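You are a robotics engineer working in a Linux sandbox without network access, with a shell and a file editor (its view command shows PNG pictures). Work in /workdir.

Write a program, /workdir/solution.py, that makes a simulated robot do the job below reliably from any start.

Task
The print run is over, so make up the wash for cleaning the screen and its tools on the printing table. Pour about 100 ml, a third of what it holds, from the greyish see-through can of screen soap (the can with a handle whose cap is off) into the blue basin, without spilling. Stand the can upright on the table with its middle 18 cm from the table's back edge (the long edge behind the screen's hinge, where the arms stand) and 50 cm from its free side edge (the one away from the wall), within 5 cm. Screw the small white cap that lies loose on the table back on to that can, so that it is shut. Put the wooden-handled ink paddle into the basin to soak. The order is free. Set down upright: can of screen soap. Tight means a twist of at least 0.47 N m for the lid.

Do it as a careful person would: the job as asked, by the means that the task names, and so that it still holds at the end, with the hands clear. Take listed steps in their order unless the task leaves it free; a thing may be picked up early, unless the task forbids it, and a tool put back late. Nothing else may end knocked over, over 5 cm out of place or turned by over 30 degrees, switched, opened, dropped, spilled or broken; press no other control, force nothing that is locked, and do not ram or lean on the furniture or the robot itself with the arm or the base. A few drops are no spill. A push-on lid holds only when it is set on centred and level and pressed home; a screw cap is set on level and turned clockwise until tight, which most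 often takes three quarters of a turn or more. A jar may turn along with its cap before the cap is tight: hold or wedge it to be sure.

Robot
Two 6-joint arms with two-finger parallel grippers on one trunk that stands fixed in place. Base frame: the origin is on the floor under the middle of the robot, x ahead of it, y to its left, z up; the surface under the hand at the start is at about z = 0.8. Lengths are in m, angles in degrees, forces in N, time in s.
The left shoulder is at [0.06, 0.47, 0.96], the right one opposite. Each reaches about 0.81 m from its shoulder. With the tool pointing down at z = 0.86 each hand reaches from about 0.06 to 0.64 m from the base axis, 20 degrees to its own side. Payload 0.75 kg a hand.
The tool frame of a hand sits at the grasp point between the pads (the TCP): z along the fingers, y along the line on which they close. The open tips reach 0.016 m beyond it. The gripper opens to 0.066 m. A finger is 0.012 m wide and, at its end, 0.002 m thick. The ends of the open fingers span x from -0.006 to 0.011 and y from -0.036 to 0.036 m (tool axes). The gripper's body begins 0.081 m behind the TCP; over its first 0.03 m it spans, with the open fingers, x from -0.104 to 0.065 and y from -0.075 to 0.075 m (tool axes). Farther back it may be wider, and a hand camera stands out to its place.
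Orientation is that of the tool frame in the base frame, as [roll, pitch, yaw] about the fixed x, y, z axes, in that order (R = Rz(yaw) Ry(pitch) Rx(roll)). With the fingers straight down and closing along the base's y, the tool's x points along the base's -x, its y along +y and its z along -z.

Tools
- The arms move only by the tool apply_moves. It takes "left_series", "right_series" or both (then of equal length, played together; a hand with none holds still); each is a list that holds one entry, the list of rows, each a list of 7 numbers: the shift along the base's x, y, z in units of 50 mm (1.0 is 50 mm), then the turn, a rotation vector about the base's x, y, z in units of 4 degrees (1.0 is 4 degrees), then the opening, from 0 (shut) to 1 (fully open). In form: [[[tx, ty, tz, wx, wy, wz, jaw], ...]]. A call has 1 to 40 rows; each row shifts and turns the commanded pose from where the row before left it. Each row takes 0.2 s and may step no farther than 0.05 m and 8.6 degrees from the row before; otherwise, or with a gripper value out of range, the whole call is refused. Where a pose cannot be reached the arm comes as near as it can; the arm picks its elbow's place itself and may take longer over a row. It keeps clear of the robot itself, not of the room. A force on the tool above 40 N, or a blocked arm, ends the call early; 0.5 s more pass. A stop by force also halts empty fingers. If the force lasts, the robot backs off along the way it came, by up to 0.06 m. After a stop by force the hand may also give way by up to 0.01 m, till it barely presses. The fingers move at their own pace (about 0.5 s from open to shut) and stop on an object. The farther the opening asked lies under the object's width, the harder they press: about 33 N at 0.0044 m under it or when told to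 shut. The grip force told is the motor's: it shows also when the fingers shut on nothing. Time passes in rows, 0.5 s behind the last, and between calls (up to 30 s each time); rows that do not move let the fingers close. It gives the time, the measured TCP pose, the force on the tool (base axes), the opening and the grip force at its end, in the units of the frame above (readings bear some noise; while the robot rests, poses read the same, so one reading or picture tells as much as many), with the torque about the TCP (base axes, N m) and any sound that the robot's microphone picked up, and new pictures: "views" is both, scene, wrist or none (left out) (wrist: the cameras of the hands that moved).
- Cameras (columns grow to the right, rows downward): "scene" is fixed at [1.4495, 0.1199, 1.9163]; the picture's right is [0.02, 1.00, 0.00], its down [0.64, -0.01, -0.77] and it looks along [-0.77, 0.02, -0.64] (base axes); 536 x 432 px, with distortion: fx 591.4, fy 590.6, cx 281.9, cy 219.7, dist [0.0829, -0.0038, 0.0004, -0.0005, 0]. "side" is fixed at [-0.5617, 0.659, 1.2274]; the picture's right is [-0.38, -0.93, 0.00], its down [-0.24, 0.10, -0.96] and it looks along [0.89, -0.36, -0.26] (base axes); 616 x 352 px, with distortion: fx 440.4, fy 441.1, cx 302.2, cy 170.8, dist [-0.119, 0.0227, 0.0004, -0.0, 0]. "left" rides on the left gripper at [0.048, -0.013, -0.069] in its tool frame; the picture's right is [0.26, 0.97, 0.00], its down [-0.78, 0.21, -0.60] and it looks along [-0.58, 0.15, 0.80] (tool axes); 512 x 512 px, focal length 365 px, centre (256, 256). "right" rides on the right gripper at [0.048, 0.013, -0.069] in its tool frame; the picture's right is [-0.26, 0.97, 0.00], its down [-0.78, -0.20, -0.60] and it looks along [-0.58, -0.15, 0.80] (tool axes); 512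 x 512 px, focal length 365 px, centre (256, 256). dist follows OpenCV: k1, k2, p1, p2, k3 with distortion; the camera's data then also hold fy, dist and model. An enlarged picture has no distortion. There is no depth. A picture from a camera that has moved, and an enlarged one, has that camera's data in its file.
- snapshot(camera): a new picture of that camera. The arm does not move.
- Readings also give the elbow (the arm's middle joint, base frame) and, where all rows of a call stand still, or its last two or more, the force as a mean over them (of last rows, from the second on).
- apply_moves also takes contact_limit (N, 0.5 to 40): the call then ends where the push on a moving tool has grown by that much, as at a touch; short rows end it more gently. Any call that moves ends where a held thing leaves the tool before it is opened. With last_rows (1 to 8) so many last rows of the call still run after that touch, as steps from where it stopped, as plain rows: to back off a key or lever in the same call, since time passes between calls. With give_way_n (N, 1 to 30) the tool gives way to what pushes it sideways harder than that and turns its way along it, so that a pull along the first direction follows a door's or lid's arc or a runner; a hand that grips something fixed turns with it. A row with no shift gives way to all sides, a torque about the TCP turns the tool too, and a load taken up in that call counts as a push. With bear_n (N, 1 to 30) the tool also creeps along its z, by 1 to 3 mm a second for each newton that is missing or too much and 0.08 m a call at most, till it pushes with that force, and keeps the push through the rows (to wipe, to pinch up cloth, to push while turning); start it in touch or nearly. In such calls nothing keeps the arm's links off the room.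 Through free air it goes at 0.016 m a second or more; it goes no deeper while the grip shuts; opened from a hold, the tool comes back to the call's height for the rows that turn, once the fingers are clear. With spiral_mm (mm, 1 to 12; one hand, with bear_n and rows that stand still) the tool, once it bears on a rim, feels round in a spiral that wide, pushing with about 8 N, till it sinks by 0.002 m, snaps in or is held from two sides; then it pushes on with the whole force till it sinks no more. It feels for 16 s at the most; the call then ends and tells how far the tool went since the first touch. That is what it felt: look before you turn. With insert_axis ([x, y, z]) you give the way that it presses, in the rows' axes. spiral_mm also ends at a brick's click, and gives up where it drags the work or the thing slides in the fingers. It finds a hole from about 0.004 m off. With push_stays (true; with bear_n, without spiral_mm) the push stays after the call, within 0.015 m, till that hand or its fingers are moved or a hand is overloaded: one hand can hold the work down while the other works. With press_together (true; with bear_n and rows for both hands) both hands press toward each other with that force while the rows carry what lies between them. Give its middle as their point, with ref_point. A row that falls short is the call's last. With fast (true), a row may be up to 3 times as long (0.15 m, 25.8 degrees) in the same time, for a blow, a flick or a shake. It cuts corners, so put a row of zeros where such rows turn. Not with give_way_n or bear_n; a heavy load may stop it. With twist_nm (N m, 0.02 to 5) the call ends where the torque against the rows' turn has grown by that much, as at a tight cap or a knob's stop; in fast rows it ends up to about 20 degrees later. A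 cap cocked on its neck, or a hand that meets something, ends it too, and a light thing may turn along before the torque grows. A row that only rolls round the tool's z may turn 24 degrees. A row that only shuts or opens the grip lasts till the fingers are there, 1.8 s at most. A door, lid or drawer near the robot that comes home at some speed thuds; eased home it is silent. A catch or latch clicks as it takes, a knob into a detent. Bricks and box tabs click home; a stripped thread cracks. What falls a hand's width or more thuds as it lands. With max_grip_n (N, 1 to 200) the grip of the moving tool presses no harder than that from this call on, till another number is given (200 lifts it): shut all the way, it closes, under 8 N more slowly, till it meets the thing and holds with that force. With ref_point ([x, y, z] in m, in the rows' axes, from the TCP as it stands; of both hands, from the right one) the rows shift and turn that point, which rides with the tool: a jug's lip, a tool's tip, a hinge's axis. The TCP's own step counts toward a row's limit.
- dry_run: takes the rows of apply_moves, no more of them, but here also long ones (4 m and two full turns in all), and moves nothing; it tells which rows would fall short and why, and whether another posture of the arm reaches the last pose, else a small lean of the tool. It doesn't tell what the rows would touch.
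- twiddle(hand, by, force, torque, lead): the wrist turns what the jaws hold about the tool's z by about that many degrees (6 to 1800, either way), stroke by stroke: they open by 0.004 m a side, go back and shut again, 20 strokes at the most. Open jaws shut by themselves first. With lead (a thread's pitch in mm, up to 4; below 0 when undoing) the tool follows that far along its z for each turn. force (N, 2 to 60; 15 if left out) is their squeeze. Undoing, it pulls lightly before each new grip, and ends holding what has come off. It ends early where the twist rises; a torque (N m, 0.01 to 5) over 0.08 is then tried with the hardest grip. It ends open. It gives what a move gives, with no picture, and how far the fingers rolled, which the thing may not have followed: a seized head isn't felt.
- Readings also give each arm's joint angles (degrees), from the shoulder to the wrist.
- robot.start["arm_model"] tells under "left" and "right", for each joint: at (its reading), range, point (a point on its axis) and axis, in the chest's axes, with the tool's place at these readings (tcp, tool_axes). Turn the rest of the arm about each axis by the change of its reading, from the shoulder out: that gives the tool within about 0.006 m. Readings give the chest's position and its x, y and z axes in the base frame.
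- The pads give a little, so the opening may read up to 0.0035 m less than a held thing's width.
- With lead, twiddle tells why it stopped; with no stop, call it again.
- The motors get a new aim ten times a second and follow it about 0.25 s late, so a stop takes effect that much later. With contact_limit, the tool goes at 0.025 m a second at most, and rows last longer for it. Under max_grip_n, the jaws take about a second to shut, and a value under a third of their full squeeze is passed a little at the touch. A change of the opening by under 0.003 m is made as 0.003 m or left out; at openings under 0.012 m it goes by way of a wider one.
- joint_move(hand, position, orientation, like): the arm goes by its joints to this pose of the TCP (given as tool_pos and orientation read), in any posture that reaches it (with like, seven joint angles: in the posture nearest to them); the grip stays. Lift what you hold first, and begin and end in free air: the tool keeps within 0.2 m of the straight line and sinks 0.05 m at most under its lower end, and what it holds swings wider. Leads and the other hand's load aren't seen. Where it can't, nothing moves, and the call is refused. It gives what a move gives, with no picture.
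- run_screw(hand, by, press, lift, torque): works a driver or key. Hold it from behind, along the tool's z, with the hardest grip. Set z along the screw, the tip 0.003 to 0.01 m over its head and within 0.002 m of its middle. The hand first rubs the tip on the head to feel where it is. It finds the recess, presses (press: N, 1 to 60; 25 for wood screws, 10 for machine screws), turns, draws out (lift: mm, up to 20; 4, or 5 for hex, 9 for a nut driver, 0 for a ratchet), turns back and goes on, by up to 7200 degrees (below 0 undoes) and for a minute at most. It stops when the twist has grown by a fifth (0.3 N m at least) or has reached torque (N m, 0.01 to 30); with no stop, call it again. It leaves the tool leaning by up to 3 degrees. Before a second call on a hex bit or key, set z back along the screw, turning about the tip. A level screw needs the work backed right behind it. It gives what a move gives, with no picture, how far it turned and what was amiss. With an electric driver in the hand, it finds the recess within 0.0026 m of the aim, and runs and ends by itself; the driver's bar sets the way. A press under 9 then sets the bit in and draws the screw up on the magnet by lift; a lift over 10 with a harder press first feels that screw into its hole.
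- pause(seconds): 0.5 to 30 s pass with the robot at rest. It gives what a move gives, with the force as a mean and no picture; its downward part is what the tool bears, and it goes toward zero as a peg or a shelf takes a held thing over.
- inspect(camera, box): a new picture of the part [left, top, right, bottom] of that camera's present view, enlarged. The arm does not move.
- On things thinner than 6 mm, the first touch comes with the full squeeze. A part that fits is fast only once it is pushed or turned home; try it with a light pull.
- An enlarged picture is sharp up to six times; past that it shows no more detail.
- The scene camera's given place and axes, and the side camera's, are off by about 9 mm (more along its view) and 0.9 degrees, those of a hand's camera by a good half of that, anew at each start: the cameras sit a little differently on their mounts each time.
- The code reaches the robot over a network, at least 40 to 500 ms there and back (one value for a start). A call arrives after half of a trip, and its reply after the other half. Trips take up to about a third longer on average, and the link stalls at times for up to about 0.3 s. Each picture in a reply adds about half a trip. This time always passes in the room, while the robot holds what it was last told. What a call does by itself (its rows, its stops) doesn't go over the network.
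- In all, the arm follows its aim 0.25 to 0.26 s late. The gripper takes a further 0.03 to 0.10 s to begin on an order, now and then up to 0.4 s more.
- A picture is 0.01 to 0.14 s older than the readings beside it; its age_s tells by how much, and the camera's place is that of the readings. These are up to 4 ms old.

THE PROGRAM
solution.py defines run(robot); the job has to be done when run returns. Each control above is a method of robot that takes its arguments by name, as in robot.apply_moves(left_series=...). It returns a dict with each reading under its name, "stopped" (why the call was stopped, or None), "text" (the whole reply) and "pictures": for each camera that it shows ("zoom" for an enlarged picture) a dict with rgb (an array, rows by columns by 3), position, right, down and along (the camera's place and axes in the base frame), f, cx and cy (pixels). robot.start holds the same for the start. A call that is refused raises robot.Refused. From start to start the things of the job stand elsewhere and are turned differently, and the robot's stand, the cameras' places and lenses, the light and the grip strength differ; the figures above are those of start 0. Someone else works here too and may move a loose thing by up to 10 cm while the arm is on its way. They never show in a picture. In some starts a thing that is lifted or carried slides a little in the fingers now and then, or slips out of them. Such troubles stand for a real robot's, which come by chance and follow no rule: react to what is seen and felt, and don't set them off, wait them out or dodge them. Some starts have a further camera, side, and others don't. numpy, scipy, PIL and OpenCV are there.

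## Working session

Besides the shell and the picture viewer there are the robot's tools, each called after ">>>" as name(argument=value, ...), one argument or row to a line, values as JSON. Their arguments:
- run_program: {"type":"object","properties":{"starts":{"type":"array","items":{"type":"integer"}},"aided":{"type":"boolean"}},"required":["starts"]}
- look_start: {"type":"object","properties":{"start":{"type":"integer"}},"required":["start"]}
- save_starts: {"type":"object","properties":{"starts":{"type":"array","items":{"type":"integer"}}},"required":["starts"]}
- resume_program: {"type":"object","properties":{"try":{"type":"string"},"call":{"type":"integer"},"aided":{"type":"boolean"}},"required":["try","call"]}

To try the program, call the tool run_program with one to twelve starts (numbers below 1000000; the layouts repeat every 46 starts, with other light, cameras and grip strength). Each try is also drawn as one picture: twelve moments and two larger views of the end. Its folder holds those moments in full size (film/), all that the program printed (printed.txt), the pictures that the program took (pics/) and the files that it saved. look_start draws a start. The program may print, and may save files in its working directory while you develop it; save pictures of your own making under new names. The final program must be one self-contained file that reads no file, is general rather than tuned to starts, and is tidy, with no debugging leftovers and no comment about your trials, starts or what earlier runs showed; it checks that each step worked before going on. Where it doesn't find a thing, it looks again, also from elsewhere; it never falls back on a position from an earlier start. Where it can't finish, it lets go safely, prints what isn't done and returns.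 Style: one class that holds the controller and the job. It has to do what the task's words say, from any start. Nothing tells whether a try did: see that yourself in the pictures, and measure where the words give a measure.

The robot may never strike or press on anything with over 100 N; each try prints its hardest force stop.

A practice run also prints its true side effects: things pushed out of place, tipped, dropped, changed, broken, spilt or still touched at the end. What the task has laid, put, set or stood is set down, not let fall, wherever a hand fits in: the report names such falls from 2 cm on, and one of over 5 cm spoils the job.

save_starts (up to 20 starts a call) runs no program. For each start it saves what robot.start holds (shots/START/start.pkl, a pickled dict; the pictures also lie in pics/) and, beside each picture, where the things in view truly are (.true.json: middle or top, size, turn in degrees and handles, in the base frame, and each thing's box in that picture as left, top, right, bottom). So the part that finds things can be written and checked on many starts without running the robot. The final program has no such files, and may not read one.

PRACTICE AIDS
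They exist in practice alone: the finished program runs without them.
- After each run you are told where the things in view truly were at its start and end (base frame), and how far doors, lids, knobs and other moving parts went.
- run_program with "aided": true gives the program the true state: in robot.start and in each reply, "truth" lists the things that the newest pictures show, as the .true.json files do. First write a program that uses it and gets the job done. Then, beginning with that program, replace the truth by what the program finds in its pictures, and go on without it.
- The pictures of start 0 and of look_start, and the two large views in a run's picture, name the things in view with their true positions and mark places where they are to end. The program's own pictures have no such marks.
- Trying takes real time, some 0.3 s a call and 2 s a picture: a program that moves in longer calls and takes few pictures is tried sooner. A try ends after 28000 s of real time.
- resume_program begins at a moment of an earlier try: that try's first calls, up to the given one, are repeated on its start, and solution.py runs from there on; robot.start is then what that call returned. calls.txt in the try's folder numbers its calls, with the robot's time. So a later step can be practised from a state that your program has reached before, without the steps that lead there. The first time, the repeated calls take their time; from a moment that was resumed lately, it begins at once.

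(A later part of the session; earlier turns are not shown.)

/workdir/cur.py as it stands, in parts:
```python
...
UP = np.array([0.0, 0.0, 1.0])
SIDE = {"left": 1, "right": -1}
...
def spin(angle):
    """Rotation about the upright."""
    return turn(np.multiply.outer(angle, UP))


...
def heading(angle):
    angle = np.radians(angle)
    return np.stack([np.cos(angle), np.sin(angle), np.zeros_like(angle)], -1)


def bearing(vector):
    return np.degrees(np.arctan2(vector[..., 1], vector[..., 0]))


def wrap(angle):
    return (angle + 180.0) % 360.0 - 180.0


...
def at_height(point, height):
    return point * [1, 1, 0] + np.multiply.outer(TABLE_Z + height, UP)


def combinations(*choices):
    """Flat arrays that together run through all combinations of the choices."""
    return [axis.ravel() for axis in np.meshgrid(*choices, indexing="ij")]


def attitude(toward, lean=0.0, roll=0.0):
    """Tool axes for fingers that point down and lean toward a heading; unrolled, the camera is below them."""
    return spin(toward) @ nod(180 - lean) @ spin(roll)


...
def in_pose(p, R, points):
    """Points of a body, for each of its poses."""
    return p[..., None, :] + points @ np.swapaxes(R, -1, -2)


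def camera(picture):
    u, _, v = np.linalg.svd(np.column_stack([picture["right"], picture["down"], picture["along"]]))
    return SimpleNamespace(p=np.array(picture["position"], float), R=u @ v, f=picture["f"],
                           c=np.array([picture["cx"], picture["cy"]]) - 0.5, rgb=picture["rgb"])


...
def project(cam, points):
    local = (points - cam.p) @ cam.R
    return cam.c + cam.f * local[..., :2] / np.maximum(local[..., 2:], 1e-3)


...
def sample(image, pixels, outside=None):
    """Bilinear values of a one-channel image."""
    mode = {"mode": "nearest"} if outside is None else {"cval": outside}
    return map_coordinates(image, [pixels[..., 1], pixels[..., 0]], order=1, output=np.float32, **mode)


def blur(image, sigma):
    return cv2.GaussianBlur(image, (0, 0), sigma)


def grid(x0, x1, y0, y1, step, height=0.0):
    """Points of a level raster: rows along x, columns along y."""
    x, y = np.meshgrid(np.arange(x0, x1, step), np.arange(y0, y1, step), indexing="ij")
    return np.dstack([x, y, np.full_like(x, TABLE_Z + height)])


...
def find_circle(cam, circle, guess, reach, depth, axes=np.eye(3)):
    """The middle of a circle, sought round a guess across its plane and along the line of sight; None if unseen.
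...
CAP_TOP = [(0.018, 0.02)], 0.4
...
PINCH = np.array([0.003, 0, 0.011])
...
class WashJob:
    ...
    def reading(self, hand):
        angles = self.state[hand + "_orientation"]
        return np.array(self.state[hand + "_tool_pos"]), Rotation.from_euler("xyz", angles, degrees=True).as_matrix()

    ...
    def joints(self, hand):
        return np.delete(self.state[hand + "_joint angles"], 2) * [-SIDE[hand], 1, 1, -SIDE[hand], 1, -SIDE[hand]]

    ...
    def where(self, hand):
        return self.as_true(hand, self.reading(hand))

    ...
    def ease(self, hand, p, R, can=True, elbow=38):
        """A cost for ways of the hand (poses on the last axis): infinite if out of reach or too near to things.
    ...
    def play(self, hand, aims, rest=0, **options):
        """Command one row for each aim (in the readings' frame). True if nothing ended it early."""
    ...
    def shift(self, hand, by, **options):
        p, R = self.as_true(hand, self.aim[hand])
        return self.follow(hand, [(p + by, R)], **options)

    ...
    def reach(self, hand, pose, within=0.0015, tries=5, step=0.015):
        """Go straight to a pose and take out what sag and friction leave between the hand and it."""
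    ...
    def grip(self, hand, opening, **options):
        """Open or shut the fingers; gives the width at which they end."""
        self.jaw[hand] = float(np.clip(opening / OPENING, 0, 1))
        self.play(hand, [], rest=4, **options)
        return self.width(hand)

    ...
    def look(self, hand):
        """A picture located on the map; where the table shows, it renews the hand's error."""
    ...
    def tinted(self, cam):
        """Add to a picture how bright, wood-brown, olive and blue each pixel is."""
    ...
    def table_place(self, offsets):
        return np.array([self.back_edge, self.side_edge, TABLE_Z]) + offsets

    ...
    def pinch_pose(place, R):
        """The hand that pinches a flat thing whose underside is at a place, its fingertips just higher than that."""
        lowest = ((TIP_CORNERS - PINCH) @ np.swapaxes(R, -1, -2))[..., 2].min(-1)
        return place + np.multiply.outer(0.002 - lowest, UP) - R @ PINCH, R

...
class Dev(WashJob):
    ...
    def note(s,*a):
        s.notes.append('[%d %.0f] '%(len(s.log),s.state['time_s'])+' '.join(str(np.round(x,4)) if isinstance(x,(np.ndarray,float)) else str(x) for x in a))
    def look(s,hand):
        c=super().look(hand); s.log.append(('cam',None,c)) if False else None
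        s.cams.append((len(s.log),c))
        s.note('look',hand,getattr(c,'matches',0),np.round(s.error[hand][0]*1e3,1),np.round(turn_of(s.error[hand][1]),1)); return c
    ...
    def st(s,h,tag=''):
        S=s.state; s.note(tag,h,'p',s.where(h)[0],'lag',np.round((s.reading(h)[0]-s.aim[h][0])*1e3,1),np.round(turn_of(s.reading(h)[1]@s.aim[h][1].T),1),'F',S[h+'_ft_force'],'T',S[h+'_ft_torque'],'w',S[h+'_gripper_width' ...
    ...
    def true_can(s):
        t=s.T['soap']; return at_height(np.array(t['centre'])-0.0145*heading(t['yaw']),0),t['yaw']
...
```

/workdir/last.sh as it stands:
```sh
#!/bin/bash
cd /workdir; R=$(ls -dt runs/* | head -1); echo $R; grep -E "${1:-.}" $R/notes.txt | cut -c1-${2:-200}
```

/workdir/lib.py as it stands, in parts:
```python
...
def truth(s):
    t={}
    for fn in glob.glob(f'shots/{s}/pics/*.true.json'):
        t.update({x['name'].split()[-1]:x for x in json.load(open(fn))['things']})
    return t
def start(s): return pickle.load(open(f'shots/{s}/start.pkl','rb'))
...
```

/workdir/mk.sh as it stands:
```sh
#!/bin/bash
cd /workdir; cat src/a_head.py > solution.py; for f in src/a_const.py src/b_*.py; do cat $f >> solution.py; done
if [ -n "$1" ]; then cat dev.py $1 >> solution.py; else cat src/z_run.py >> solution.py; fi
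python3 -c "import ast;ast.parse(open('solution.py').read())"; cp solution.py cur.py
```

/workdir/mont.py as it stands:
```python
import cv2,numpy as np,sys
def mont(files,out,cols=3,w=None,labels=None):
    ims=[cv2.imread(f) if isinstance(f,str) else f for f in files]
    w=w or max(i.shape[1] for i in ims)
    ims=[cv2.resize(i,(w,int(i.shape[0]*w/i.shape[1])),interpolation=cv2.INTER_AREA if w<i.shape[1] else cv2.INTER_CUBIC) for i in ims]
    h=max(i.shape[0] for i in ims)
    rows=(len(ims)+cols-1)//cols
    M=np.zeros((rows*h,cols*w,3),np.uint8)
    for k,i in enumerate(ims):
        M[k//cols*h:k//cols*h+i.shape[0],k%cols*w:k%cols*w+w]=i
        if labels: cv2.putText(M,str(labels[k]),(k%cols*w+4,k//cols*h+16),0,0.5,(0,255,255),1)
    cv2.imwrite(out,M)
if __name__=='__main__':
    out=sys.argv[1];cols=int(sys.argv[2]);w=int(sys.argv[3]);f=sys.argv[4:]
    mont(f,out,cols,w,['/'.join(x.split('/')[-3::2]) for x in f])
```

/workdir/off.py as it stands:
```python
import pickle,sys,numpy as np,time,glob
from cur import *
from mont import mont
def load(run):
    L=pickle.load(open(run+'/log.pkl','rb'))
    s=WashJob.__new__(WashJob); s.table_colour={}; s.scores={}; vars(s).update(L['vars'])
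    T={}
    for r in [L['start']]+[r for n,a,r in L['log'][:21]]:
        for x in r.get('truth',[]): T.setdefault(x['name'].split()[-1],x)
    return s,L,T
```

>>> resume_program(
  try="016_start0",
  call=142,
  aided=true,
)

```text
start 0: the program ran to its end; ended at 289 s after 13 calls; force stops 0; side effects: none; picture: runs/017_start0/film.png
truly, at the start (base frame, m): can of screen soap middle [0.466, 0.038, 0.881], turned 152.0 degrees; blue basin middle [0.418, 0.407, 0.856], turned -77.0 degrees; back strip of the printing table top [0.395, 0.18, 0.8], turned 90.0 degrees; ink paddle middle [0.322, 0.0, 0.806], turned -101.0 degrees; lid middle [0.42, -0.06, 0.808], turned 90.0 degrees
truly, at the end (base frame, m): can of screen soap middle [0.442, -0.084, 0.881], turned -106.0 degrees; blue basin middle [0.418, 0.407, 0.856], turned -77.0 degrees; back strip of the printing table top [0.395, 0.18, 0.8], turned 90.0 degrees; ink paddle middle [0.322, 0.0, 0.806], turned -101.0 degrees; lid middle [0.446, -0.07, 0.959], turned -131.0 degrees; roll of grey tape middle [0.572, -0.3, 0.812], turned 90.0 degrees; pink squeegee middle [0.681, -0.171, 0.81], turned -74.0 degrees; small squeegee middle [0.694, -0.346, 0.81], turned 152.0 degrees
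Traceback (most recent call last):
  File "solution.py", line 1130, in run
    try: experiment(s)
         ~~~~~~~~~~^^^
  File "solution.py", line 1149, in experiment
    c=s.look(h); top=find_circle(c,CAP_TOP,at_height(s.can.place,0.168),0.012,0.004); s.note(top,c.score); s.can.place=at_height(top,0)
                                                                                                                       ~~~~~~~~~^^^^^^^
  File "solution.py", line 77, in at_height
    return point * [1, 1, 0] + np.multiply.outer(TABLE_Z + height, UP)
           ~~~~~~^~~~~~~~~~~
TypeError: can't multiply sequence by non-int of type 'NoneType'
```

```bash
cd /workdir && ./last.sh . 420 | grep -v " look "
```

```text
runs/017_start0
[2 267] [ 0.398  -0.1209  0.9699] 0.6464899
[6 272] back lid-axis [ -0.3  -0.1 161. ] lid yaw 105.0 tilt 0 can yaw -130.0 0 [ 0.3973 -0.1169  0.8   ] rel -125.0
[6 272]  right p [ 0.3937 -0.1206  0.9697] lag [ -0.6   0.3 -14.7] [-3.2  1.1  0.3] F [4.8, 5.1, -4.1] T [-0.04, 0.13, -0.03] w 0.066 0.0 q [  45   26   71    4   83 -139]
[9 281] turned lid-axis [ -0.2   0.1 159. ] lid yaw -173.0 tilt 0 can yaw -147.0 0 [ 0.3972 -0.1071  0.8   ] rel -26.0
[9 281]  right p [ 0.3965 -0.1146  0.9642] lag [  2.7   5.6 -19.6] [ 1.7 -2.2  1.4] F [9.5, 8.8, 19.8] T [-0.59, -0.06, 0.32] w 0.0359 33.3 q [ 45  23  76   6  74 139]
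[11 284] open lid-axis [ -0.3   0.3 159. ] lid yaw -173.0 tilt 0 can yaw -148.0 0 [ 0.3973 -0.1073  0.8   ] rel -25.0
[11 284]  right p [ 0.3946 -0.1158  0.9525] lag [ -2.   -1.  -11.2] [-1.1  1.3 -1.3] F [0.7, -0.9, 4.7] T [0.17, -0.09, 0.0] w 0.0559 0.0 q [ 45  24  77   6  74 140]
[13 288] None 0.23636158
[13 288] Traceback (most recent call last):
  File "solution.py", line 1130, in run
    try: experiment(s)
         ~~~~~~~~~~^^^
  File "solution.py", line 1149, in experiment
    c=s.look(h); top=find_circle(c,CAP_TOP,at_height(s.can.place,0.168),0.012,0.004); s.note(top,c.score); s.can.place=at_height(top,0)
                                                                                                                       ~~~~~~~~~^^^^^^^
  File "solution.py", line 77, in at_height
    return point * [1, 1, 0] + np.multiply.outer(TABLE_Z + height, UP)
           ~~~~~~^~~~~~~~~~~
TypeError: can't multiply sequence by non-int of type 'NoneType'
```

```bash
cd /workdir && cat > e13.py <<'E'
def experiment(s):
    s.restore('016_start0','ready'); h='right'; s.aim[h]=s.reading(h)
    def rel(tag):
        ax,yaw=s.true_can(); l=s.T['lid']; s.note(tag,'lid-axis',np.round((np.array(l['centre'])-ax)*1e3,1),'lid yaw',l['yaw'],'tilt',l['tilt'],'can yaw',yaw,s.T['soap']['tilt'],ax,'rel',wrap(l['yaw']-yaw)); s.st(h)
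    s.look(h)
    for push in(15,15,22,30):
        s.can.place=at_height(s.where(h)[0]+s.where(h)[1]@PINCH,0)
        s.jaw[h]=1.0; s.shift(h,0.02*UP,step=0.007,rest=1); rel('opened'); p,R=s.where(h); s.reach(h,(at_height(p,0.19),R),tries=2)
        p,R=s.aim[h]; back=-140-s.joints(h)[5]; n=int(abs(back)/20)+1
        s.play(h,[(p,R@spin(back*(k+1)/n)) for k in range(n)],rest=1)
        c=s.look(h); top=find_circle(c,CAP_TOP,at_height(s.can.place,0.167),0.012,0.004); s.note(top,c.score); s.can.place=at_height(top,0)
        R=attitude(bearing(-s.where(h)[1][:,0])); s.reach(h,(at_height(top,0.169)-R@(PINCH*[1,1,0]),R)); s.look(h); rel('back')
        s.grip(h,0); p,R=s.aim[h]
        s.play(h,[],rest=5,bear_n=push); s.st(h,'pushed')
        ok=s.play(h,[(p,R@spin(6*(k+1))) for k in range(40)],bear_n=push,twist_nm=0.55); s.look(h); rel('turned')
E
./mk.sh e13.py
```

```text
(no output)
```

>>> resume_program(
  try="017_start0",
  call=151,
  aided=true,
)

```text
start 0: the program ran to its end; ended at 395 s after 57 calls; force stops 2, the hardest at 40 N; side effects: cleaner can/cap is still touched; picture: runs/018_start0/film.png
truly, at the start (base frame, m): can of screen soap middle [0.466, 0.038, 0.881], turned 152.0 degrees; blue basin middle [0.418, 0.407, 0.856], turned -77.0 degrees; back strip of the printing table top [0.395, 0.18, 0.8], turned 90.0 degrees; ink paddle middle [0.322, 0.0, 0.806], turned -101.0 degrees; lid middle [0.42, -0.06, 0.808], turned 90.0 degrees
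truly, at the end (base frame, m): can of screen soap middle [0.388, -0.096, 0.882], turned -137.0 degrees; blue basin middle [0.418, 0.407, 0.856], turned -77.0 degrees; back strip of the printing table top [0.395, 0.18, 0.8], turned 90.0 degrees; ink paddle middle [0.322, 0.0, 0.806], turned -101.0 degrees; lid middle [0.398, -0.086, 0.959], turned -168.0 degrees; roll of grey tape middle [0.572, -0.3, 0.812], turned 90.0 degrees; pink squeegee middle [0.681, -0.171, 0.81], turned -74.0 degrees; small squeegee middle [0.694, -0.346, 0.81], turned 152.0 degrees
```

```bash
cd /workdir && ./last.sh . 420 | grep -v " look "
```

```text
runs/018_start0
[2 284] opened lid-axis [ -0.3   0.3 159. ] lid yaw -173.0 tilt 0 can yaw -148.0 0 [ 0.3973 -0.1073  0.8   ] rel -25.0
[2 284]  right p [ 0.3925 -0.1185  0.9629] lag [ -4.2  -3.8 -21. ] [-1.9  2.1 -1.3] F [-8.3, -10.3, -6.0] T [0.4, -0.27, 0.0] w 0.0658 0.0 q [ 45  24  75   6  78 141]
[6 290] [ 0.3976 -0.1107  0.9674] 0.6696477
[10 294] back lid-axis [ -0.3   0.3 159. ] lid yaw -173.0 tilt 0 can yaw -148.0 0 [ 0.3973 -0.1073  0.8   ] rel -25.0
[10 294]  right p [ 0.3948 -0.1114  0.9702] lag [ -3.6  -3.5 -16.1] [ 0.2  1.4 -1.5] F [-13.8, -14.8, -5.2] T [0.36, -0.28, 0.0] w 0.0658 0.1 q [  46   27   69    4   83 -138]
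[12 299] pushed right p [ 0.3959 -0.1099  0.9698] lag [ -2.5  -2.  -16.5] [ 0.8  0.6 -1.5] F [7.0, 5.5, 23.3] T [-0.9, 0.5, 0.02] w 0.0359 32.9 q [  46   27   69    4   82 -138]
[14 309] turned lid-axis [  0.3   0.3 159. ] lid yaw -52.0 tilt 0 can yaw -23.0 0 [ 0.3987 -0.1033  0.8   ] rel -29.0
[14 309]  right p [ 0.3992 -0.1085  0.9668] lag [  0.7  -1.2 -20.2] [ 0.4 -2.2  0.4] F [-9.4, -12.4, 18.7] T [-0.41, -0.19, 0.45] w 0.0359 33.1 q [ 47  26  71   2  79 100]
[15 311] opened lid-axis [  0.3   0.3 159. ] lid yaw -52.0 tilt 0 can yaw -23.0 0 [ 0.3977 -0.1043  0.8   ] rel -29.0
[15 311]  right p [ 0.3953 -0.1086  0.9576] lag [ -3.2  -1.3 -49.4] [-1.8  0.9 -1.2] F [-12.8, -15.8, -5.3] T [0.27, -0.38, 0.01] w 0.066 0.1 q [ 47  28  69   2  83 102]
[19 318] [ 0.3981 -0.1082  0.9666] 0.5658412
[25 325] back lid-axis [  0.3   0.3 159. ] lid yaw -52.0 tilt 0 can yaw -23.0 0 [ 0.3977 -0.1043  0.8   ] rel -29.0
[25 325]  right p [ 0.3941 -0.1096  0.9667] lag [ -4.1  -1.2 -69.4] [-1.8  3.2 -1. ] F [-1.1, -1.3, -8.5] T [0.25, -0.37, -0.02] w 0.066 0.0 q [  46   28   68    4   84 -141]
[27 329] pushed right p [ 0.3947 -0.1074  0.9668] lag [ -3.5   1.  -69.3] [ 0.1  1.5 -1.3] F [6.1, 6.4, 13.9] T [-0.81, 0.3, -0.03] w 0.0364 33.3 q [  46   26   71    4   80 -141]
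[29 342] turned lid-axis [  0.8  -0.1 159. ] lid yaw 78.0 tilt 0 can yaw 107.0 0 [ 0.3952 -0.0939  0.8   ] rel -29.0
[29 342]  right p [ 0.3977 -0.1014  0.9612] lag [  0.1   6.2 -75. ] [ 0.5 -2.2 -0.1] F [-9.8, -13.4, 17.3] T [-0.03, -0.36, 0.38] w 0.0359 33.2 q [47 26 73  2 76 99]
[30 344] opened lid-axis [  0.   -0.1 159. ] lid yaw 78.0 tilt 0 can yaw 106.0 0 [ 0.394  -0.0959  0.8   ] rel -28.0
[30 344]  right p [ 0.3921 -0.1053  0.9502] lag [  -5.5    2.3 -106. ] [-2.1  0.9 -1.5] F [-12.5, -13.7, -4.6] T [0.36, -0.29, -0.01] w 0.0658 0.0 q [ 47  28  72   2  79 100]
[34 351] [ 0.3943 -0.0997  0.967 ] 0.62510484
[40 358] back lid-axis [  0.   -0.1 159. ] lid yaw 78.0 tilt 0 can yaw 106.0 0 [ 0.394  -0.0959  0.8   ] rel -28.0
[40 358]  right p [ 0.391  -0.0995  0.967 ] lag [  -5.7    4.5 -106.2] [-0.3  2.  -1.3] F [-6.0, -4.7, -0.3] T [-0.17, 0.24, -0.03] w 0.0658 0.1 q [  47   29   66    4   84 -141]
[42 362] pushed right p [ 0.3936 -0.0984  0.9662] lag [  -3.1    5.6 -107. ] [ 1.3  0.3 -1.4] F [6.2, 5.9, 24.5] T [-0.86, 0.3, 0.01] w 0.0361 33.6 q [  47   28   68    4   81 -141]
[44 376] turned lid-axis [ -0.5  -0.4 159. ] lid yaw -151.0 tilt 0 can yaw -121.0 0 [ 0.3965 -0.0886  0.8   ] rel -30.0
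[44 376]  right p [ 0.3981 -0.0962  0.9591] lag [   2.1    7.3 -115. ] [ 1.5 -3.3  0.2] F [-13.7, -20.0, 28.9] T [-0.71, 0.24, 0.6] w 0.0359 31.3 q [48 27 71  2 76 98]
[45 377]   ! apply_moves stopped in row 2 (right hand): the force on the tool passed its limit at 40 N (the readings are from after the stop); the commanded pose is now the measured one ['stopped in row 2 (right hand): the force on the tool passed its limit at 40 N (the readings are from after the stop); the commanded pose is now the measured one']
[45 377] opened lid-axis [  0.3   0.7 159. ] lid yaw -151.0 tilt 0 can yaw -122.0 0 [ 0.3967 -0.0897  0.8   ] rel -29.0
[45 377]  right p [ 0.398  -0.0942  0.9546] lag [0. 0. 0.] [0. 0. 0.] F [5.4, 7.9, 5.4] T [-0.25, 0.19, 0.02] w 0.0541 0.0 q [48 28 71  2 77 99]
[49 383] [ 0.3944 -0.0961  0.9675] 0.6002074
[53 388] back lid-axis [  0.4   0.1 159. ] lid yaw -147.0 tilt 0 can yaw -117.0 0 [ 0.3936 -0.0921  0.8   ] rel -30.0
[53 388]  right p [ 0.3911 -0.0976  0.9688] lag [-0.4 -1.6  9.5] [-1.6 -0.2  0.3] F [-0.4, 1.0, 4.7] T [-0.27, 0.35, 0.06] w 0.066 0.0 q [  47   29   66    4   84 -141]
[55 392] pushed right p [ 0.3931 -0.096   0.9658] lag [1.6 0.  6.5] [-0.2 -2.   0.1] F [7.1, 6.0, 31.7] T [-1.01, 0.29, 0.05] w 0.0359 32.7 q [  48   28   68    4   81 -141]
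[56 394]   ! apply_moves stopped in row 6 (right hand): the force on the tool passed its limit at 40 N (the readings are from after the stop); the commanded pose is now the measured one ['stopped in row 6 (right hand): the force on the tool passed its limit at 40 N (the readings are from after the stop); the commanded pose is now the measured one']
[57 394] turned lid-axis [ -0.6   0.1 159. ] lid yaw -168.0 tilt 0 can yaw -137.0 0 [ 0.3986 -0.0861  0.8   ] rel -31.0
[57 394]  right p [ 0.3957 -0.09    0.9655] lag [0. 0. 0.] [0. 0. 0.] F [-2.7, -1.7, -0.8] T [0.02, 0.04, -0.04] w 0.0359 32.6 q [  48   28   69    4   78 -118]
```

```bash
cd /workdir && cat > q17.py <<'E'
from off import *
D=pickle.load(open('tops.pkl','rb')); ref=pickle.load(open('tops_ref.pkl','rb'))
S={}
IN=np.array([[x,y,z] for x,z in((.05,.137),(.056,.134),(.061,.129),(.063,.12),(.063,.11)) for y in(-.005,.005)])
OUT=IN*[1,2.6,1]
cor=np.array([[*(r*heading(a+d))[:2],.117] for a in range(45,360,90) for d,r in((-12,.046),(0,.049),(12,.046))])
fac=np.array([[*(r*heading(a+d))[:2],.117] for a in range(0,360,90) for d,r in((-22,.0505),(22,.0505))])
errs=[]
for (run,k,c,ax,yaw),m in zip(D,ref):
    if run not in S: S[run]=load('runs/'+run)[0]
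    S[run].tinted(c)
    ys=np.arange(0,360,2.); f=lambda P: sample(c.olive,project(c,in_pose(at_height(m,0),spin(ys),P)),0).mean(-1)
    a=f(IN)-f(OUT); b=f(cor)-f(fac); sc=a+b
    d=wrap(ys-yaw); near=np.abs(d)<40; v=c.p-ax
    e=d[near][sc[near].argmax()]; errs.append(e)
    print(run,k,'s%2d'%np.degrees(np.arccos(v[2]/np.linalg.norm(v))),'rel %4d'%wrap(bearing(v)-yaw),'local %d (%.2f h%.2f)'%(e,sc[near].max(),a[near].max()),'other %.2f'%sc[~near].max(), 'BAD' if sc[~near].max()>sc[near].max()-.2 else '')
print(np.std(errs),np.abs(errs).max())
E
python3 q17.py
```

```text
013_start100 22 s 7 rel -120 local -1 (2.95 h1.73) other 1.65 
013_start100 24 s 5 rel -113 local -1 (2.96 h1.69) other 1.79 
013_start100 29 s 9 rel -103 local -1 (2.62 h1.65) other 1.29 
013_start100 41 s 2 rel -164 local -1 (2.61 h1.59) other 1.57 
013_start100 52 s15 rel -148 local -1 (2.41 h1.56) other 1.32 
013_start100 54 s27 rel -149 local -1 (2.42 h1.47) other 1.17 
013_start100 59 s45 rel -149 local 1 (1.52 h0.80) other 1.33 BAD
013_start100 134 s19 rel -163 local 0 (2.21 h1.49) other 1.18 
013_start105 22 s18 rel  177 local -1 (2.24 h1.02) other 1.74 
013_start105 24 s19 rel -153 local -1 (2.17 h0.98) other 1.44 
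013_start105 27 s25 rel -150 local 5 (1.73 h0.76) other 1.33 
013_start105 41 s10 rel -126 local -2 (2.51 h1.20) other 1.35 
013_start105 51 s14 rel  130 local -2 (2.08 h1.01) other 1.25 
013_start105 53 s27 rel  135 local -2 (2.56 h1.22) other 1.60 
013_start105 58 s42 rel  140 local -2 (1.96 h1.19) other 0.98 
013_start105 133 s15 rel  138 local -3 (2.15 h1.06) other 1.34 
013_start135 22 s39 rel  176 local -1 (2.61 h1.92) other 0.84 
013_start135 24 s39 rel  175 local 1 (2.42 h1.75) other 1.33 
013_start135 29 s57 rel  176 local 13 (1.43 h0.80) other 0.78 
013_start135 40 s33 rel  174 local -1 (2.06 h1.64) other 0.80 
013_start135 49 s18 rel   98 local 5 (0.56 h0.25) other 0.68 BAD
013_start135 51 s30 rel  109 local -3 (0.63 h0.18) other 0.61 BAD
013_start135 54 s43 rel  115 local -5 (0.79 h0.35) other 0.67 BAD
013_start135 135 s28 rel  142 local 10 (0.50 h0.18) other 0.41 BAD
013_start14 30 s19 rel  152 local 0 (2.44 h1.50) other 1.51 
013_start14 32 s30 rel  151 local 0 (2.89 h1.65) other 1.44 
013_start14 34 s45 rel  153 local -2 (2.01 h1.51) other 0.96 
013_start14 111 s23 rel  146 local -2 (2.49 h1.42) other 1.43 
013_start95 22 s32 rel   45 local -3 (0.98 h0.20) other 1.19 BAD
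013_start95 24 s33 rel   51 local 5 (0.82 h0.23) other 1.02 BAD
013_start95 26 s50 rel   51 local -9 (0.66 h0.30) other 1.22 BAD
013_start95 39 s30 rel   43 local 6 (0.77 h0.22) other 1.78 BAD
013_start95 41 s11 rel  148 local 2 (2.24 h1.27) other 1.52 
013_start95 43 s24 rel  148 local 0 (2.86 h1.53) other 1.48 
013_start95 47 s30 rel  147 local -2 (2.67 h1.61) other 1.23 
013_start95 56 s10 rel  136 local 1 (2.41 h1.21) other 1.54 
013_start95 66 s18 rel  112 local 3 (2.40 h1.11) other 1.45 
013_start95 68 s29 rel  110 local -1 (2.34 h1.31) other 1.29 
013_start95 70 s47 rel  107 local -7 (1.01 h0.38) other 1.27 BAD
013_start95 138 s21 rel  103 local 3 (2.21 h1.06) other 1.43 
013_start96 22 s41 rel  165 local -1 (2.29 h1.58) other 0.99 
013_start96 24 s41 rel  166 local -1 (2.53 h1.66) other 0.97 
013_start96 29 s57 rel  171 local 5 (1.50 h0.98) other 0.93 
013_start96 62 s36 rel  158 local -2 (2.24 h1.63) other 0.90 
013_start96 64 s39 rel  160 local -2 (2.19 h1.57) other 1.01 
013_start96 69 s56 rel  163 local -4 (1.58 h0.99) other 0.90 
013_start96 79 s40 rel  154 local 1 (1.90 h1.39) other 0.70 
013_start96 88 s18 rel   98 local -1 (1.61 h0.92) other 1.21 
013_start96 90 s28 rel  103 local -1 (2.09 h1.14) other 1.06 
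013_start96 92 s45 rel  107 local -3 (0.77 h0.34) other 1.31 BAD
014_start0 22 s 6 rel  -56 local 0 (2.40 h1.26) other 1.68 
014_start0 24 s 5 rel  -47 local 0 (2.26 h1.14) other 1.48 
014_start0 28 s 9 rel  -43 local 0 (1.97 h1.09) other 1.66 
014_start0 42 s 3 rel -102 local -1 (2.51 h1.38) other 1.62 
014_start0 57 s 6 rel  -48 local -1 (2.79 h1.54) other 1.54 
014_start0 59 s 5 rel  -48 local -1 (2.57 h1.32) other 1.32 
014_start0 61 s 9 rel  -45 local -1 (2.32 h1.21) other 1.59 
014_start0 77 s 0 rel  144 local -1 (2.43 h1.35) other 1.37 
014_start0 98 s17 rel -151 local -1 (2.37 h1.18) other 1.21 
014_start0 100 s29 rel -152 local -1 (2.58 h1.35) other 1.23 
014_start0 102 s41 rel -152 local 3 (2.12 h1.14) other 1.31 
014_start0 118 s19 rel -156 local -1 (2.19 h0.96) other 1.29 
3.3669137530687565 13.0
```

```bash
cd /workdir && cat > q18.py <<'E'
from off import *
D=pickle.load(open('tops.pkl','rb')); ims=[]
for run,k,c,ax,yaw in D:
    if (run,k) in(('013_start135',49),('013_start135',22),('013_start95',22),('013_start96',88)):
        load('runs/'+run)[0].tinted(c); ims+=[c.rgb[...,::-1],cv2.cvtColor(((c.olive+1)*127).astype(np.uint8),cv2.COLOR_GRAY2BGR)]
mont(ims,'v/a.png',4,350)
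E
python3 q18.py
```

```text
(no output)
```

View /workdir/v/a.png

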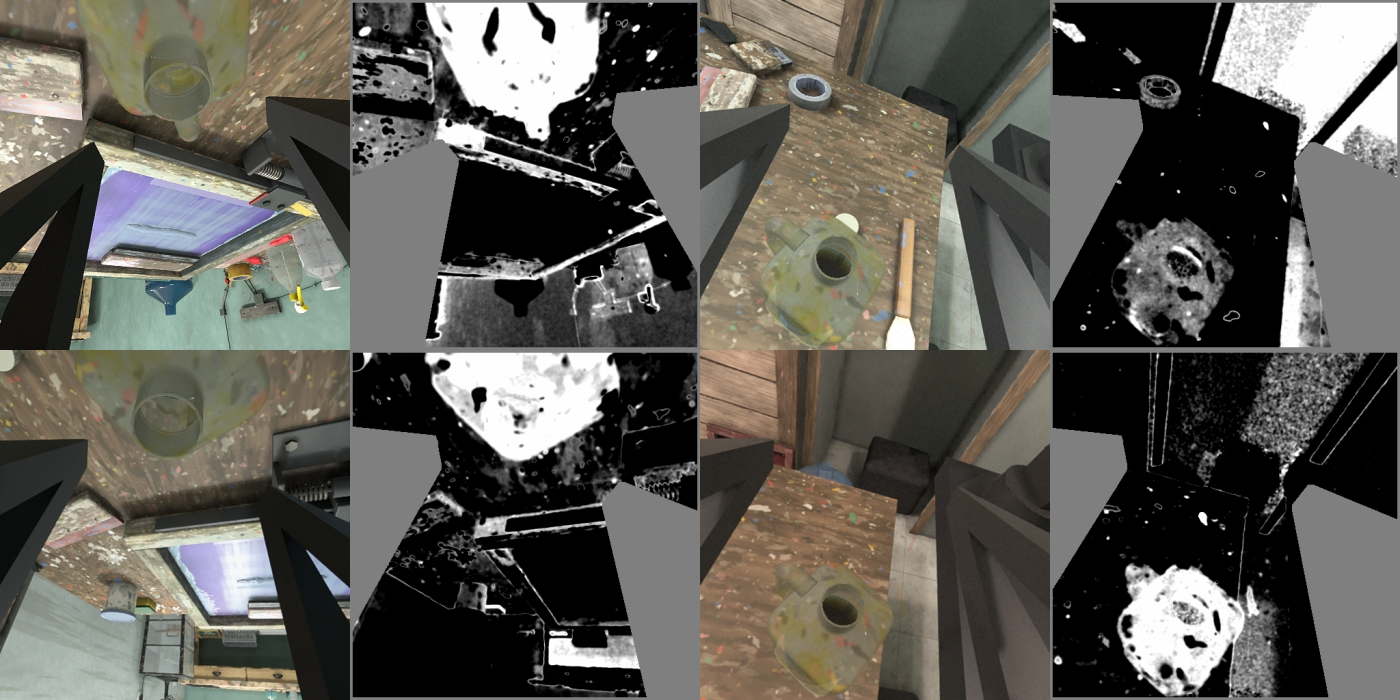

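```bash
cd /workdir && cat > q19.py <<'E'
from off import *
import json
from lib import start,truth
out=[]
for st in range(52):
    S=start(st)
    for h in SIDE:
        T={x['name'].split()[-1]:x for x in json.load(open(f'shots/{st}/pics/000_{h}.true.json'))['things']}
        if 'soap' not in T or 'box' not in T['soap']: continue
        c=camera(S['pictures'][h]); l,t,r,b=T['soap']['box']
        if min(l,t)<3 or max(r,b)>508: continue
        L=np.log(blur(c.rgb.astype(np.float32),1.2)+8)
        P=grid(.36,.55,-.3,.2,.004); u=project(c,P).reshape(-1,2); ok=(u.min(1)>0)&(u.max(1)<511); u=u[ok].astype(int); v=L[u[:,1],u[:,0]]
        v=v[v.mean(1)>np.percentile(v.mean(1),70)-.35]; tc=np.median(v,0)
        w,hh=r-l,b-t; can=(L[int(t+.25*hh):int(b-.25*hh),int(l+.25*w):int(r-.25*w)].reshape(-1,3)-tc); can=can[can.mean(1)>-.35]
        if len(can)<100: continue
        gr=can[:,1]-can[:,0]; tg=(v-tc)[:,1]-(v-tc)[:,0]
        out.append((np.percentile(gr,60),st,h[0],np.round(np.percentile(tg,[25,75]),3),np.round(tc[0]-tc[2],2),np.round(np.median(can[:,1]-can[:,2]),2)))
out.sort()
for o in out[:10]+out[-3:]: print('%.3f'%o[0],*o[1:])
print(len(out),np.percentile([o[0] for o in out],[10,50,90]))
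E
python3 q19.py
```

```text
0.029 45 l [-0.067  0.284] 0.01 0.26
0.055 28 l [-0.012  0.023] 0.25 -0.02
0.059 1 l [-0.013  0.014] 0.36 -0.02
0.062 29 r [-0.01   0.019] 0.33 -0.01
0.070 13 r [-0.011  0.02 ] 0.28 -0.01
0.091 50 r [-0.029  0.027] 0.26 0.06
0.094 33 r [-0.028  0.042] 0.27 0.04
0.095 6 l [-0.011  0.019] 0.21 0.02
0.098 4 r [-0.024  0.025] 0.28 0.05
0.102 17 l [-0.019  0.011] 0.33 0.02
0.128 13 l [-0.009  0.021] 0.3 -0.0
0.130 18 l [-0.009  0.022] 0.42 0.04
0.140 40 l [-0.007  0.023] 0.21 -0.01
41 [0.0702 0.1131 0.1223]
```

```bash
cd /workdir && cat > q20.py <<'E'
from off import *
from lib import truth
s,L,T=load('runs/014_start0'); s.error={h:(np.zeros(3),np.eye(3)) for h in SIDE}; s.can=None
for st in range(46):
    T=truth(st); k=T['table']['top']; s.back_edge=k[0]-.125; s.side_edge=k[1]-.6; s.basin=at_height(np.array(T['basin']['centre']),0)
    P=at_height(np.array(T['paddle']['centre']),0); yaw=T['paddle']['yaw']; out=[]
    for h in SIDE:
        flip,lean,roll=combinations((0,180),np.arange(0,61,7.5),(0,180))
        p,R=s.pinch_pose(P-0.02*heading(yaw),attitude(yaw+flip,lean,roll))
        c=s.ease(h,np.stack([p,p+.08*UP],1),np.stack([R,R],1),can=False,elbow=30)+lean/100; k=c.argmin()
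        out.append('%s %.2f fl%d le%d ro%d'%(h[0],c[k],flip[k],lean[k],roll[k]))
    print(st,'xb %.2f yf %.2f'%(s.back_edge,s.side_edge),'pad',np.round(P-s.table_place(0),2)[:2],yaw,'basin',np.round(s.basin[:2],2),*out)
E
python3 q20.py
```

```text
0 xb 0.27 yf -0.42 pad [0.05 0.42] -101.0 basin [0.42 0.41] l 0.34 fl0 le0 ro180 r 0.49 fl180 le7 ro0
1 xb 0.27 yf -0.47 pad [0.05 0.46] -97.0 basin [0.43 0.39] l 0.34 fl0 le0 ro180 r 0.46 fl180 le7 ro0
2 xb 0.32 yf -0.47 pad [0.03 0.45] 95.0 basin [0.46 0.4 ] l 0.51 fl180 le22 ro0 r 0.27 fl0 le0 ro180
3 xb 0.32 yf -0.42 pad [0.06 0.47] 90.0 basin [0.48 0.36] l 0.34 fl180 le7 ro180 r 0.53 fl0 le22 ro0
4 xb 0.27 yf -0.47 pad [0.05 0.53] -106.0 basin [0.41 0.4 ] l 0.30 fl0 le0 ro0 r 0.85 fl180 le15 ro0
5 xb 0.32 yf -0.47 pad [0.03 0.39] -99.0 basin [0.46 0.31] l 0.64 fl0 le30 ro0 r 0.26 fl180 le0 ro0
6 xb 0.32 yf -0.37 pad [0.02 0.33] 92.0 basin [0.45 0.46] l 0.58 fl180 le22 ro0 r 0.27 fl0 le0 ro180
7 xb 0.27 yf -0.42 pad [0.04 0.41] 84.0 basin [0.41 0.43] l 0.52 fl180 le7 ro180 r 0.31 fl0 le0 ro0
8 xb 0.27 yf -0.42 pad [0.06 0.47] 90.0 basin [0.41 0.39] l 0.33 fl180 le0 ro0 r 0.51 fl0 le15 ro180
9 xb 0.32 yf -0.47 pad [0.08 0.44] 98.0 basin [0.43 0.28] l 0.66 fl180 le30 ro0 r 0.34 fl0 le7 ro180
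10 xb 0.27 yf -0.42 pad [0.02 0.54] 95.0 basin [0.42 0.44] l 0.30 fl0 le0 ro180 r 0.95 fl0 le15 ro180
11 xb 0.27 yf -0.42 pad [0.05 0.49] 106.0 basin [0.42 0.42] l 0.31 fl0 le0 ro180 r 0.56 fl0 le22 ro0
12 xb 0.27 yf -0.52 pad [0.06 0.47] 90.0 basin [0.43 0.32] l 0.62 fl180 le22 ro180 r 0.30 fl0 le0 ro0
13 xb 0.27 yf -0.42 pad [0.04 0.46] 107.0 basin [0.41 0.38] l 0.33 fl0 le0 ro180 r 0.47 fl0 le15 ro180
14 xb 0.27 yf -0.42 pad [0.05 0.36] -86.0 basin [0.4  0.48] l 0.57 fl0 le15 ro0 r 0.31 fl0 le0 ro180
15 xb 0.27 yf -0.42 pad [0.06 0.47] 90.0 basin [0.42 0.39] l 0.33 fl180 le0 ro0 r 0.51 fl0 le15 ro180
16 xb 0.27 yf -0.47 pad [0.04 0.5 ] -82.0 basin [0.41 0.34] l 0.30 fl0 le0 ro0 r 0.61 fl180 le15 ro0
17 xb 0.27 yf -0.47 pad [0.07 0.47] 84.0 basin [0.42 0.31] l 0.47 fl180 le15 ro180 r 0.37 fl0 le0 ro0
18 xb 0.27 yf -0.37 pad [0.06 0.47] 90.0 basin [0.41 0.46] l 0.30 fl0 le0 ro180 r 0.67 fl0 le22 ro180
19 xb 0.27 yf -0.42 pad [0.03 0.46] 94.0 basin [0.4  0.38] l 0.32 fl0 le0 ro180 r 0.45 fl0 le7 ro180
20 xb 0.27 yf -0.42 pad [0.05 0.45] -117.0 basin [0.4  0.46] l 0.31 fl0 le0 ro180 r 0.59 fl180 le15 ro0
21 xb 0.27 yf -0.47 pad [0.08 0.45] 96.0 basin [0.42 0.43] l 0.51 fl180 le15 ro180 r 0.29 fl180 le0 ro0
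22 xb 0.27 yf -0.47 pad [0.05 0.48] -66.0 basin [0.42 0.42] l 0.33 fl0 le0 ro0 r 0.46 fl180 le7 ro180
23 xb 0.27 yf -0.42 pad [0.05 0.49] -72.0 basin [0.41 0.37] l 0.30 fl0 le0 ro0 r 0.71 fl180 le30 ro0
24 xb 0.27 yf -0.47 pad [0.06 0.44] 70.0 basin [0.41 0.28] l 0.58 fl180 le22 ro0 r 0.31 fl0 le0 ro0
25 xb 0.32 yf -0.37 pad [0.06 0.47] 90.0 basin [0.47 0.37] l 0.25 fl0 le0 ro180 r 0.78 fl0 le30 ro0
26 xb 0.27 yf -0.42 pad [0.08 0.36] -89.0 basin [0.4  0.46] l 0.50 fl0 le15 ro180 r 0.28 fl0 le0 ro0
27 xb 0.27 yf -0.47 pad [0.06 0.38] -90.0 basin [0.4  0.36] l 0.64 fl0 le22 ro180 r 0.30 fl0 le0 ro180
28 xb 0.32 yf -0.42 pad [0.01 0.46] 91.0 basin [0.46 0.38] l 0.37 fl180 le0 ro180 r 0.45 fl0 le7 ro180
29 xb 0.27 yf -0.47 pad [0.03 0.4 ] 91.0 basin [0.43 0.36] l 0.78 fl180 le15 ro180 r 0.30 fl0 le0 ro0
30 xb 0.27 yf -0.42 pad [0.02 0.47] -95.0 basin [0.43 0.36] l 0.30 fl0 le0 ro0 r 0.64 fl180 le15 ro0
31 xb 0.27 yf -0.42 pad [0.03 0.43] -96.0 basin [0.42 0.42] l 0.32 fl0 le0 ro0 r 0.45 fl180 le7 ro0
32 xb 0.32 yf -0.42 pad [0.06 0.38] 99.0 basin [0.49 0.43] l 0.63 fl180 le30 ro0 r 0.26 fl0 le0 ro180
33 xb 0.27 yf -0.47 pad [0.04 0.41] -83.0 basin [0.38 0.33] l 0.55 fl0 le15 ro0 r 0.31 fl180 le0 ro0
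34 xb 0.27 yf -0.42 pad [0.04 0.49] -95.0 basin [0.4 0.4] l 0.30 fl0 le0 ro0 r 0.95 fl180 le15 ro180
35 xb 0.27 yf -0.47 pad [0.07 0.42] 97.0 basin [0.4  0.41] l 0.63 fl180 le22 ro0 r 0.30 fl0 le0 ro180
36 xb 0.27 yf -0.42 pad [0.08 0.38] 97.0 basin [0.44 0.33] l 0.57 fl180 le22 ro0 r 0.27 fl0 le0 ro180
37 xb 0.27 yf -0.47 pad [0.04 0.44] 105.0 basin [0.42 0.34] l 0.55 fl180 le15 ro0 r 0.31 fl180 le0 ro0
38 xb 0.27 yf -0.37 pad [0.07 0.38] 105.0 basin [0.43 0.4 ] l 0.45 fl180 le7 ro0 r 0.39 fl0 le7 ro180
39 xb 0.27 yf -0.42 pad [0.04 0.45] -91.0 basin [0.41 0.34] l 0.30 fl0 le0 ro0 r 0.62 fl180 le15 ro0
40 xb 0.27 yf -0.42 pad [0.02 0.45] 89.0 basin [0.4  0.37] l 0.32 fl180 le0 ro0 r 0.42 fl0 le7 ro0
41 xb 0.27 yf -0.42 pad [0.06 0.47] 90.0 basin [0.38 0.41] l 0.33 fl180 le0 ro0 r 0.51 fl0 le15 ro180
42 xb 0.32 yf -0.42 pad [0.02 0.42] 91.0 basin [0.45 0.41] l 0.45 fl180 le7 ro180 r 0.36 fl0 le0 ro180
43 xb 0.32 yf -0.57 pad [0.05 0.42] 96.0 basin [0.47 0.22] l inf fl0 le0 ro0 r 0.23 fl0 le0 ro0
44 xb 0.27 yf -0.37 pad [0.04 0.42] -71.0 basin [0.39 0.44] l 0.30 fl0 le0 ro0 r 0.62 fl180 le22 ro180
45 xb 0.27 yf -0.47 pad [0.06 0.39] 81.0 basin [0.41 0.28] l 0.79 fl180 le30 ro0 r 0.30 fl0 le0 ro0
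```

```bash
cd /workdir && for r in 013_start14 013_start135 013_start100 013_start95; do echo $r; grep -E "slide|TAKE" runs/$r/notes.txt | sed -E 's/np.float32//; s/array//; s/ p \[.*w / w /' | cut -c1-110; done; grep -E "slide|TAKE|rel|held" runs/011_start14/notes.txt | cut -c1-150 | head -30
```

```text
013_start14
[35 71] TAKE True left w 0.0306 32.8 q [ -35   41   78 -103   40  -63]
[36 71] slide -0.0003 ((0.7415061), ([0.4856, 0.1088, 0.3479]))
[39 74] slide -0.001 ((0.844789), ([0.3319, 1.3264, 1.0438]))
[41 83] slide 0.0017 ((0.70797575), ([-0.3031,  3.456 , -1.7397]))
[45 94] slide 0.0125 ((0.42272395), ([  0.2673,  -1.4167, -12.5256]))
[82 119] slide 0.0028 ((0.53776765), ([-0.135 ,  3.6296, -2.7835]))
[99 132] slide inf ((0.3586505), False)
[102 138] slide 0.0021 ((0.60254776), ([-0.2888,  4.4722, -2.0876]))
[105 152] slide 0.0017 ((0.6378175), ([-0.3031,  4.831 , -1.7397]))
013_start135
[32 51] TAKE True right w 0.032 32.2 q [ 26  32  63   8  66 -20]
[58 105] TAKE True left w 0.0295 31.9 q [ -50   47   66 -102   22  -63]
[59 105] slide -0.0007 ((0.9114239), ([-0.2878,  0.9699,  0.6931]))
[62 110] slide 0.0028 ((0.47356385), ([-1.2239,  4.3706, -2.7724]))
[64 112] slide 0.0059 ((0.5284981), ([-0.9289,  4.6313, -5.8913]))
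[68 119] slide 0.0052 ((0.48430285), ([-0.5917,  1.6011, -5.1982]))
[73 130] slide inf ((0.36184597), False)
[82 137] slide inf ((0.33765584), False)
[91 144] slide inf ((0.30720717), False)
[100 152] slide inf ((0.28370443), False)
[125 171] slide inf ((0.2998405), False)
[129 187] slide -0.0076 ((0.42590928), ([-5.2905, 18.4184,  7.6241]))
013_start100
[32 54] TAKE True left w 0.0299 33.0 q [-50  24  84  42  50 109]
[64 124] TAKE True left w 0.0302 33.1 q [-25  44  72 -79  74 -67]
[65 124] slide -0.0029 ((0.7468327), ([0.5626, 0.048 , 2.8994]))
[68 128] slide -0.0029 ((0.7376867), ([0.8126, 0.423 , 2.8994]))
[70 135] slide -0.0033 ((0.7348578), ([0.8516, 0.7259, 3.2618]))
[74 145] slide inf ((0.39440635), False)
[101 167] slide inf ((0.39714974), False)
[114 178] slide inf ((0.36202738), False)
[125 192] slide -0.0029 ((0.7750195), ([1.3126, 1.173 , 2.8994]))
[128 204] slide -0.0036 ((0.6531286), ([1.5157, 2.1537, 3.6242]))
013_start95
[31 47] TAKE True left w 0.0323 33.0 q [-41  31  67   4  64 -13]
[48 74] TAKE True left w 0.0302 33.5 q [-58  48  53  60  96  73]
[72 128] TAKE True left w 0.0297 32.7 q [ -37   40   79 -116   26  -56]
[73 128] slide -0.001 ((0.81760687), ([ 0.5184, -0.2914,  0.974 ]))
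[76 133] slide -0.0019 ((0.7922221), ([-0.5881,  1.4172,  1.948 ]))
[78 139] slide -0.0019 ((0.7325536), ([-0.4631,  1.4172,  1.948 ]))
[82 149] slide 0.0026 ((0.42308888), ([ 1.2008, -0.3896, -2.5973]))
[107 167] slide inf ((0.36811662), False)
[126 182] slide inf ((0.2946986), False)
[129 189] slide -0.0019 ((0.6803085), ([-0.5881,  2.4172,  1.948 ]))
[132 200] slide -0.0019 ((0.75861037), ([-0.7131,  2.5422,  1.948 ]))
[72 138]   ! apply_moves stopped in row 38 (left hand): the held thing left the tool; the commanded pose is now the measured one ['stopped in row 38 (
```

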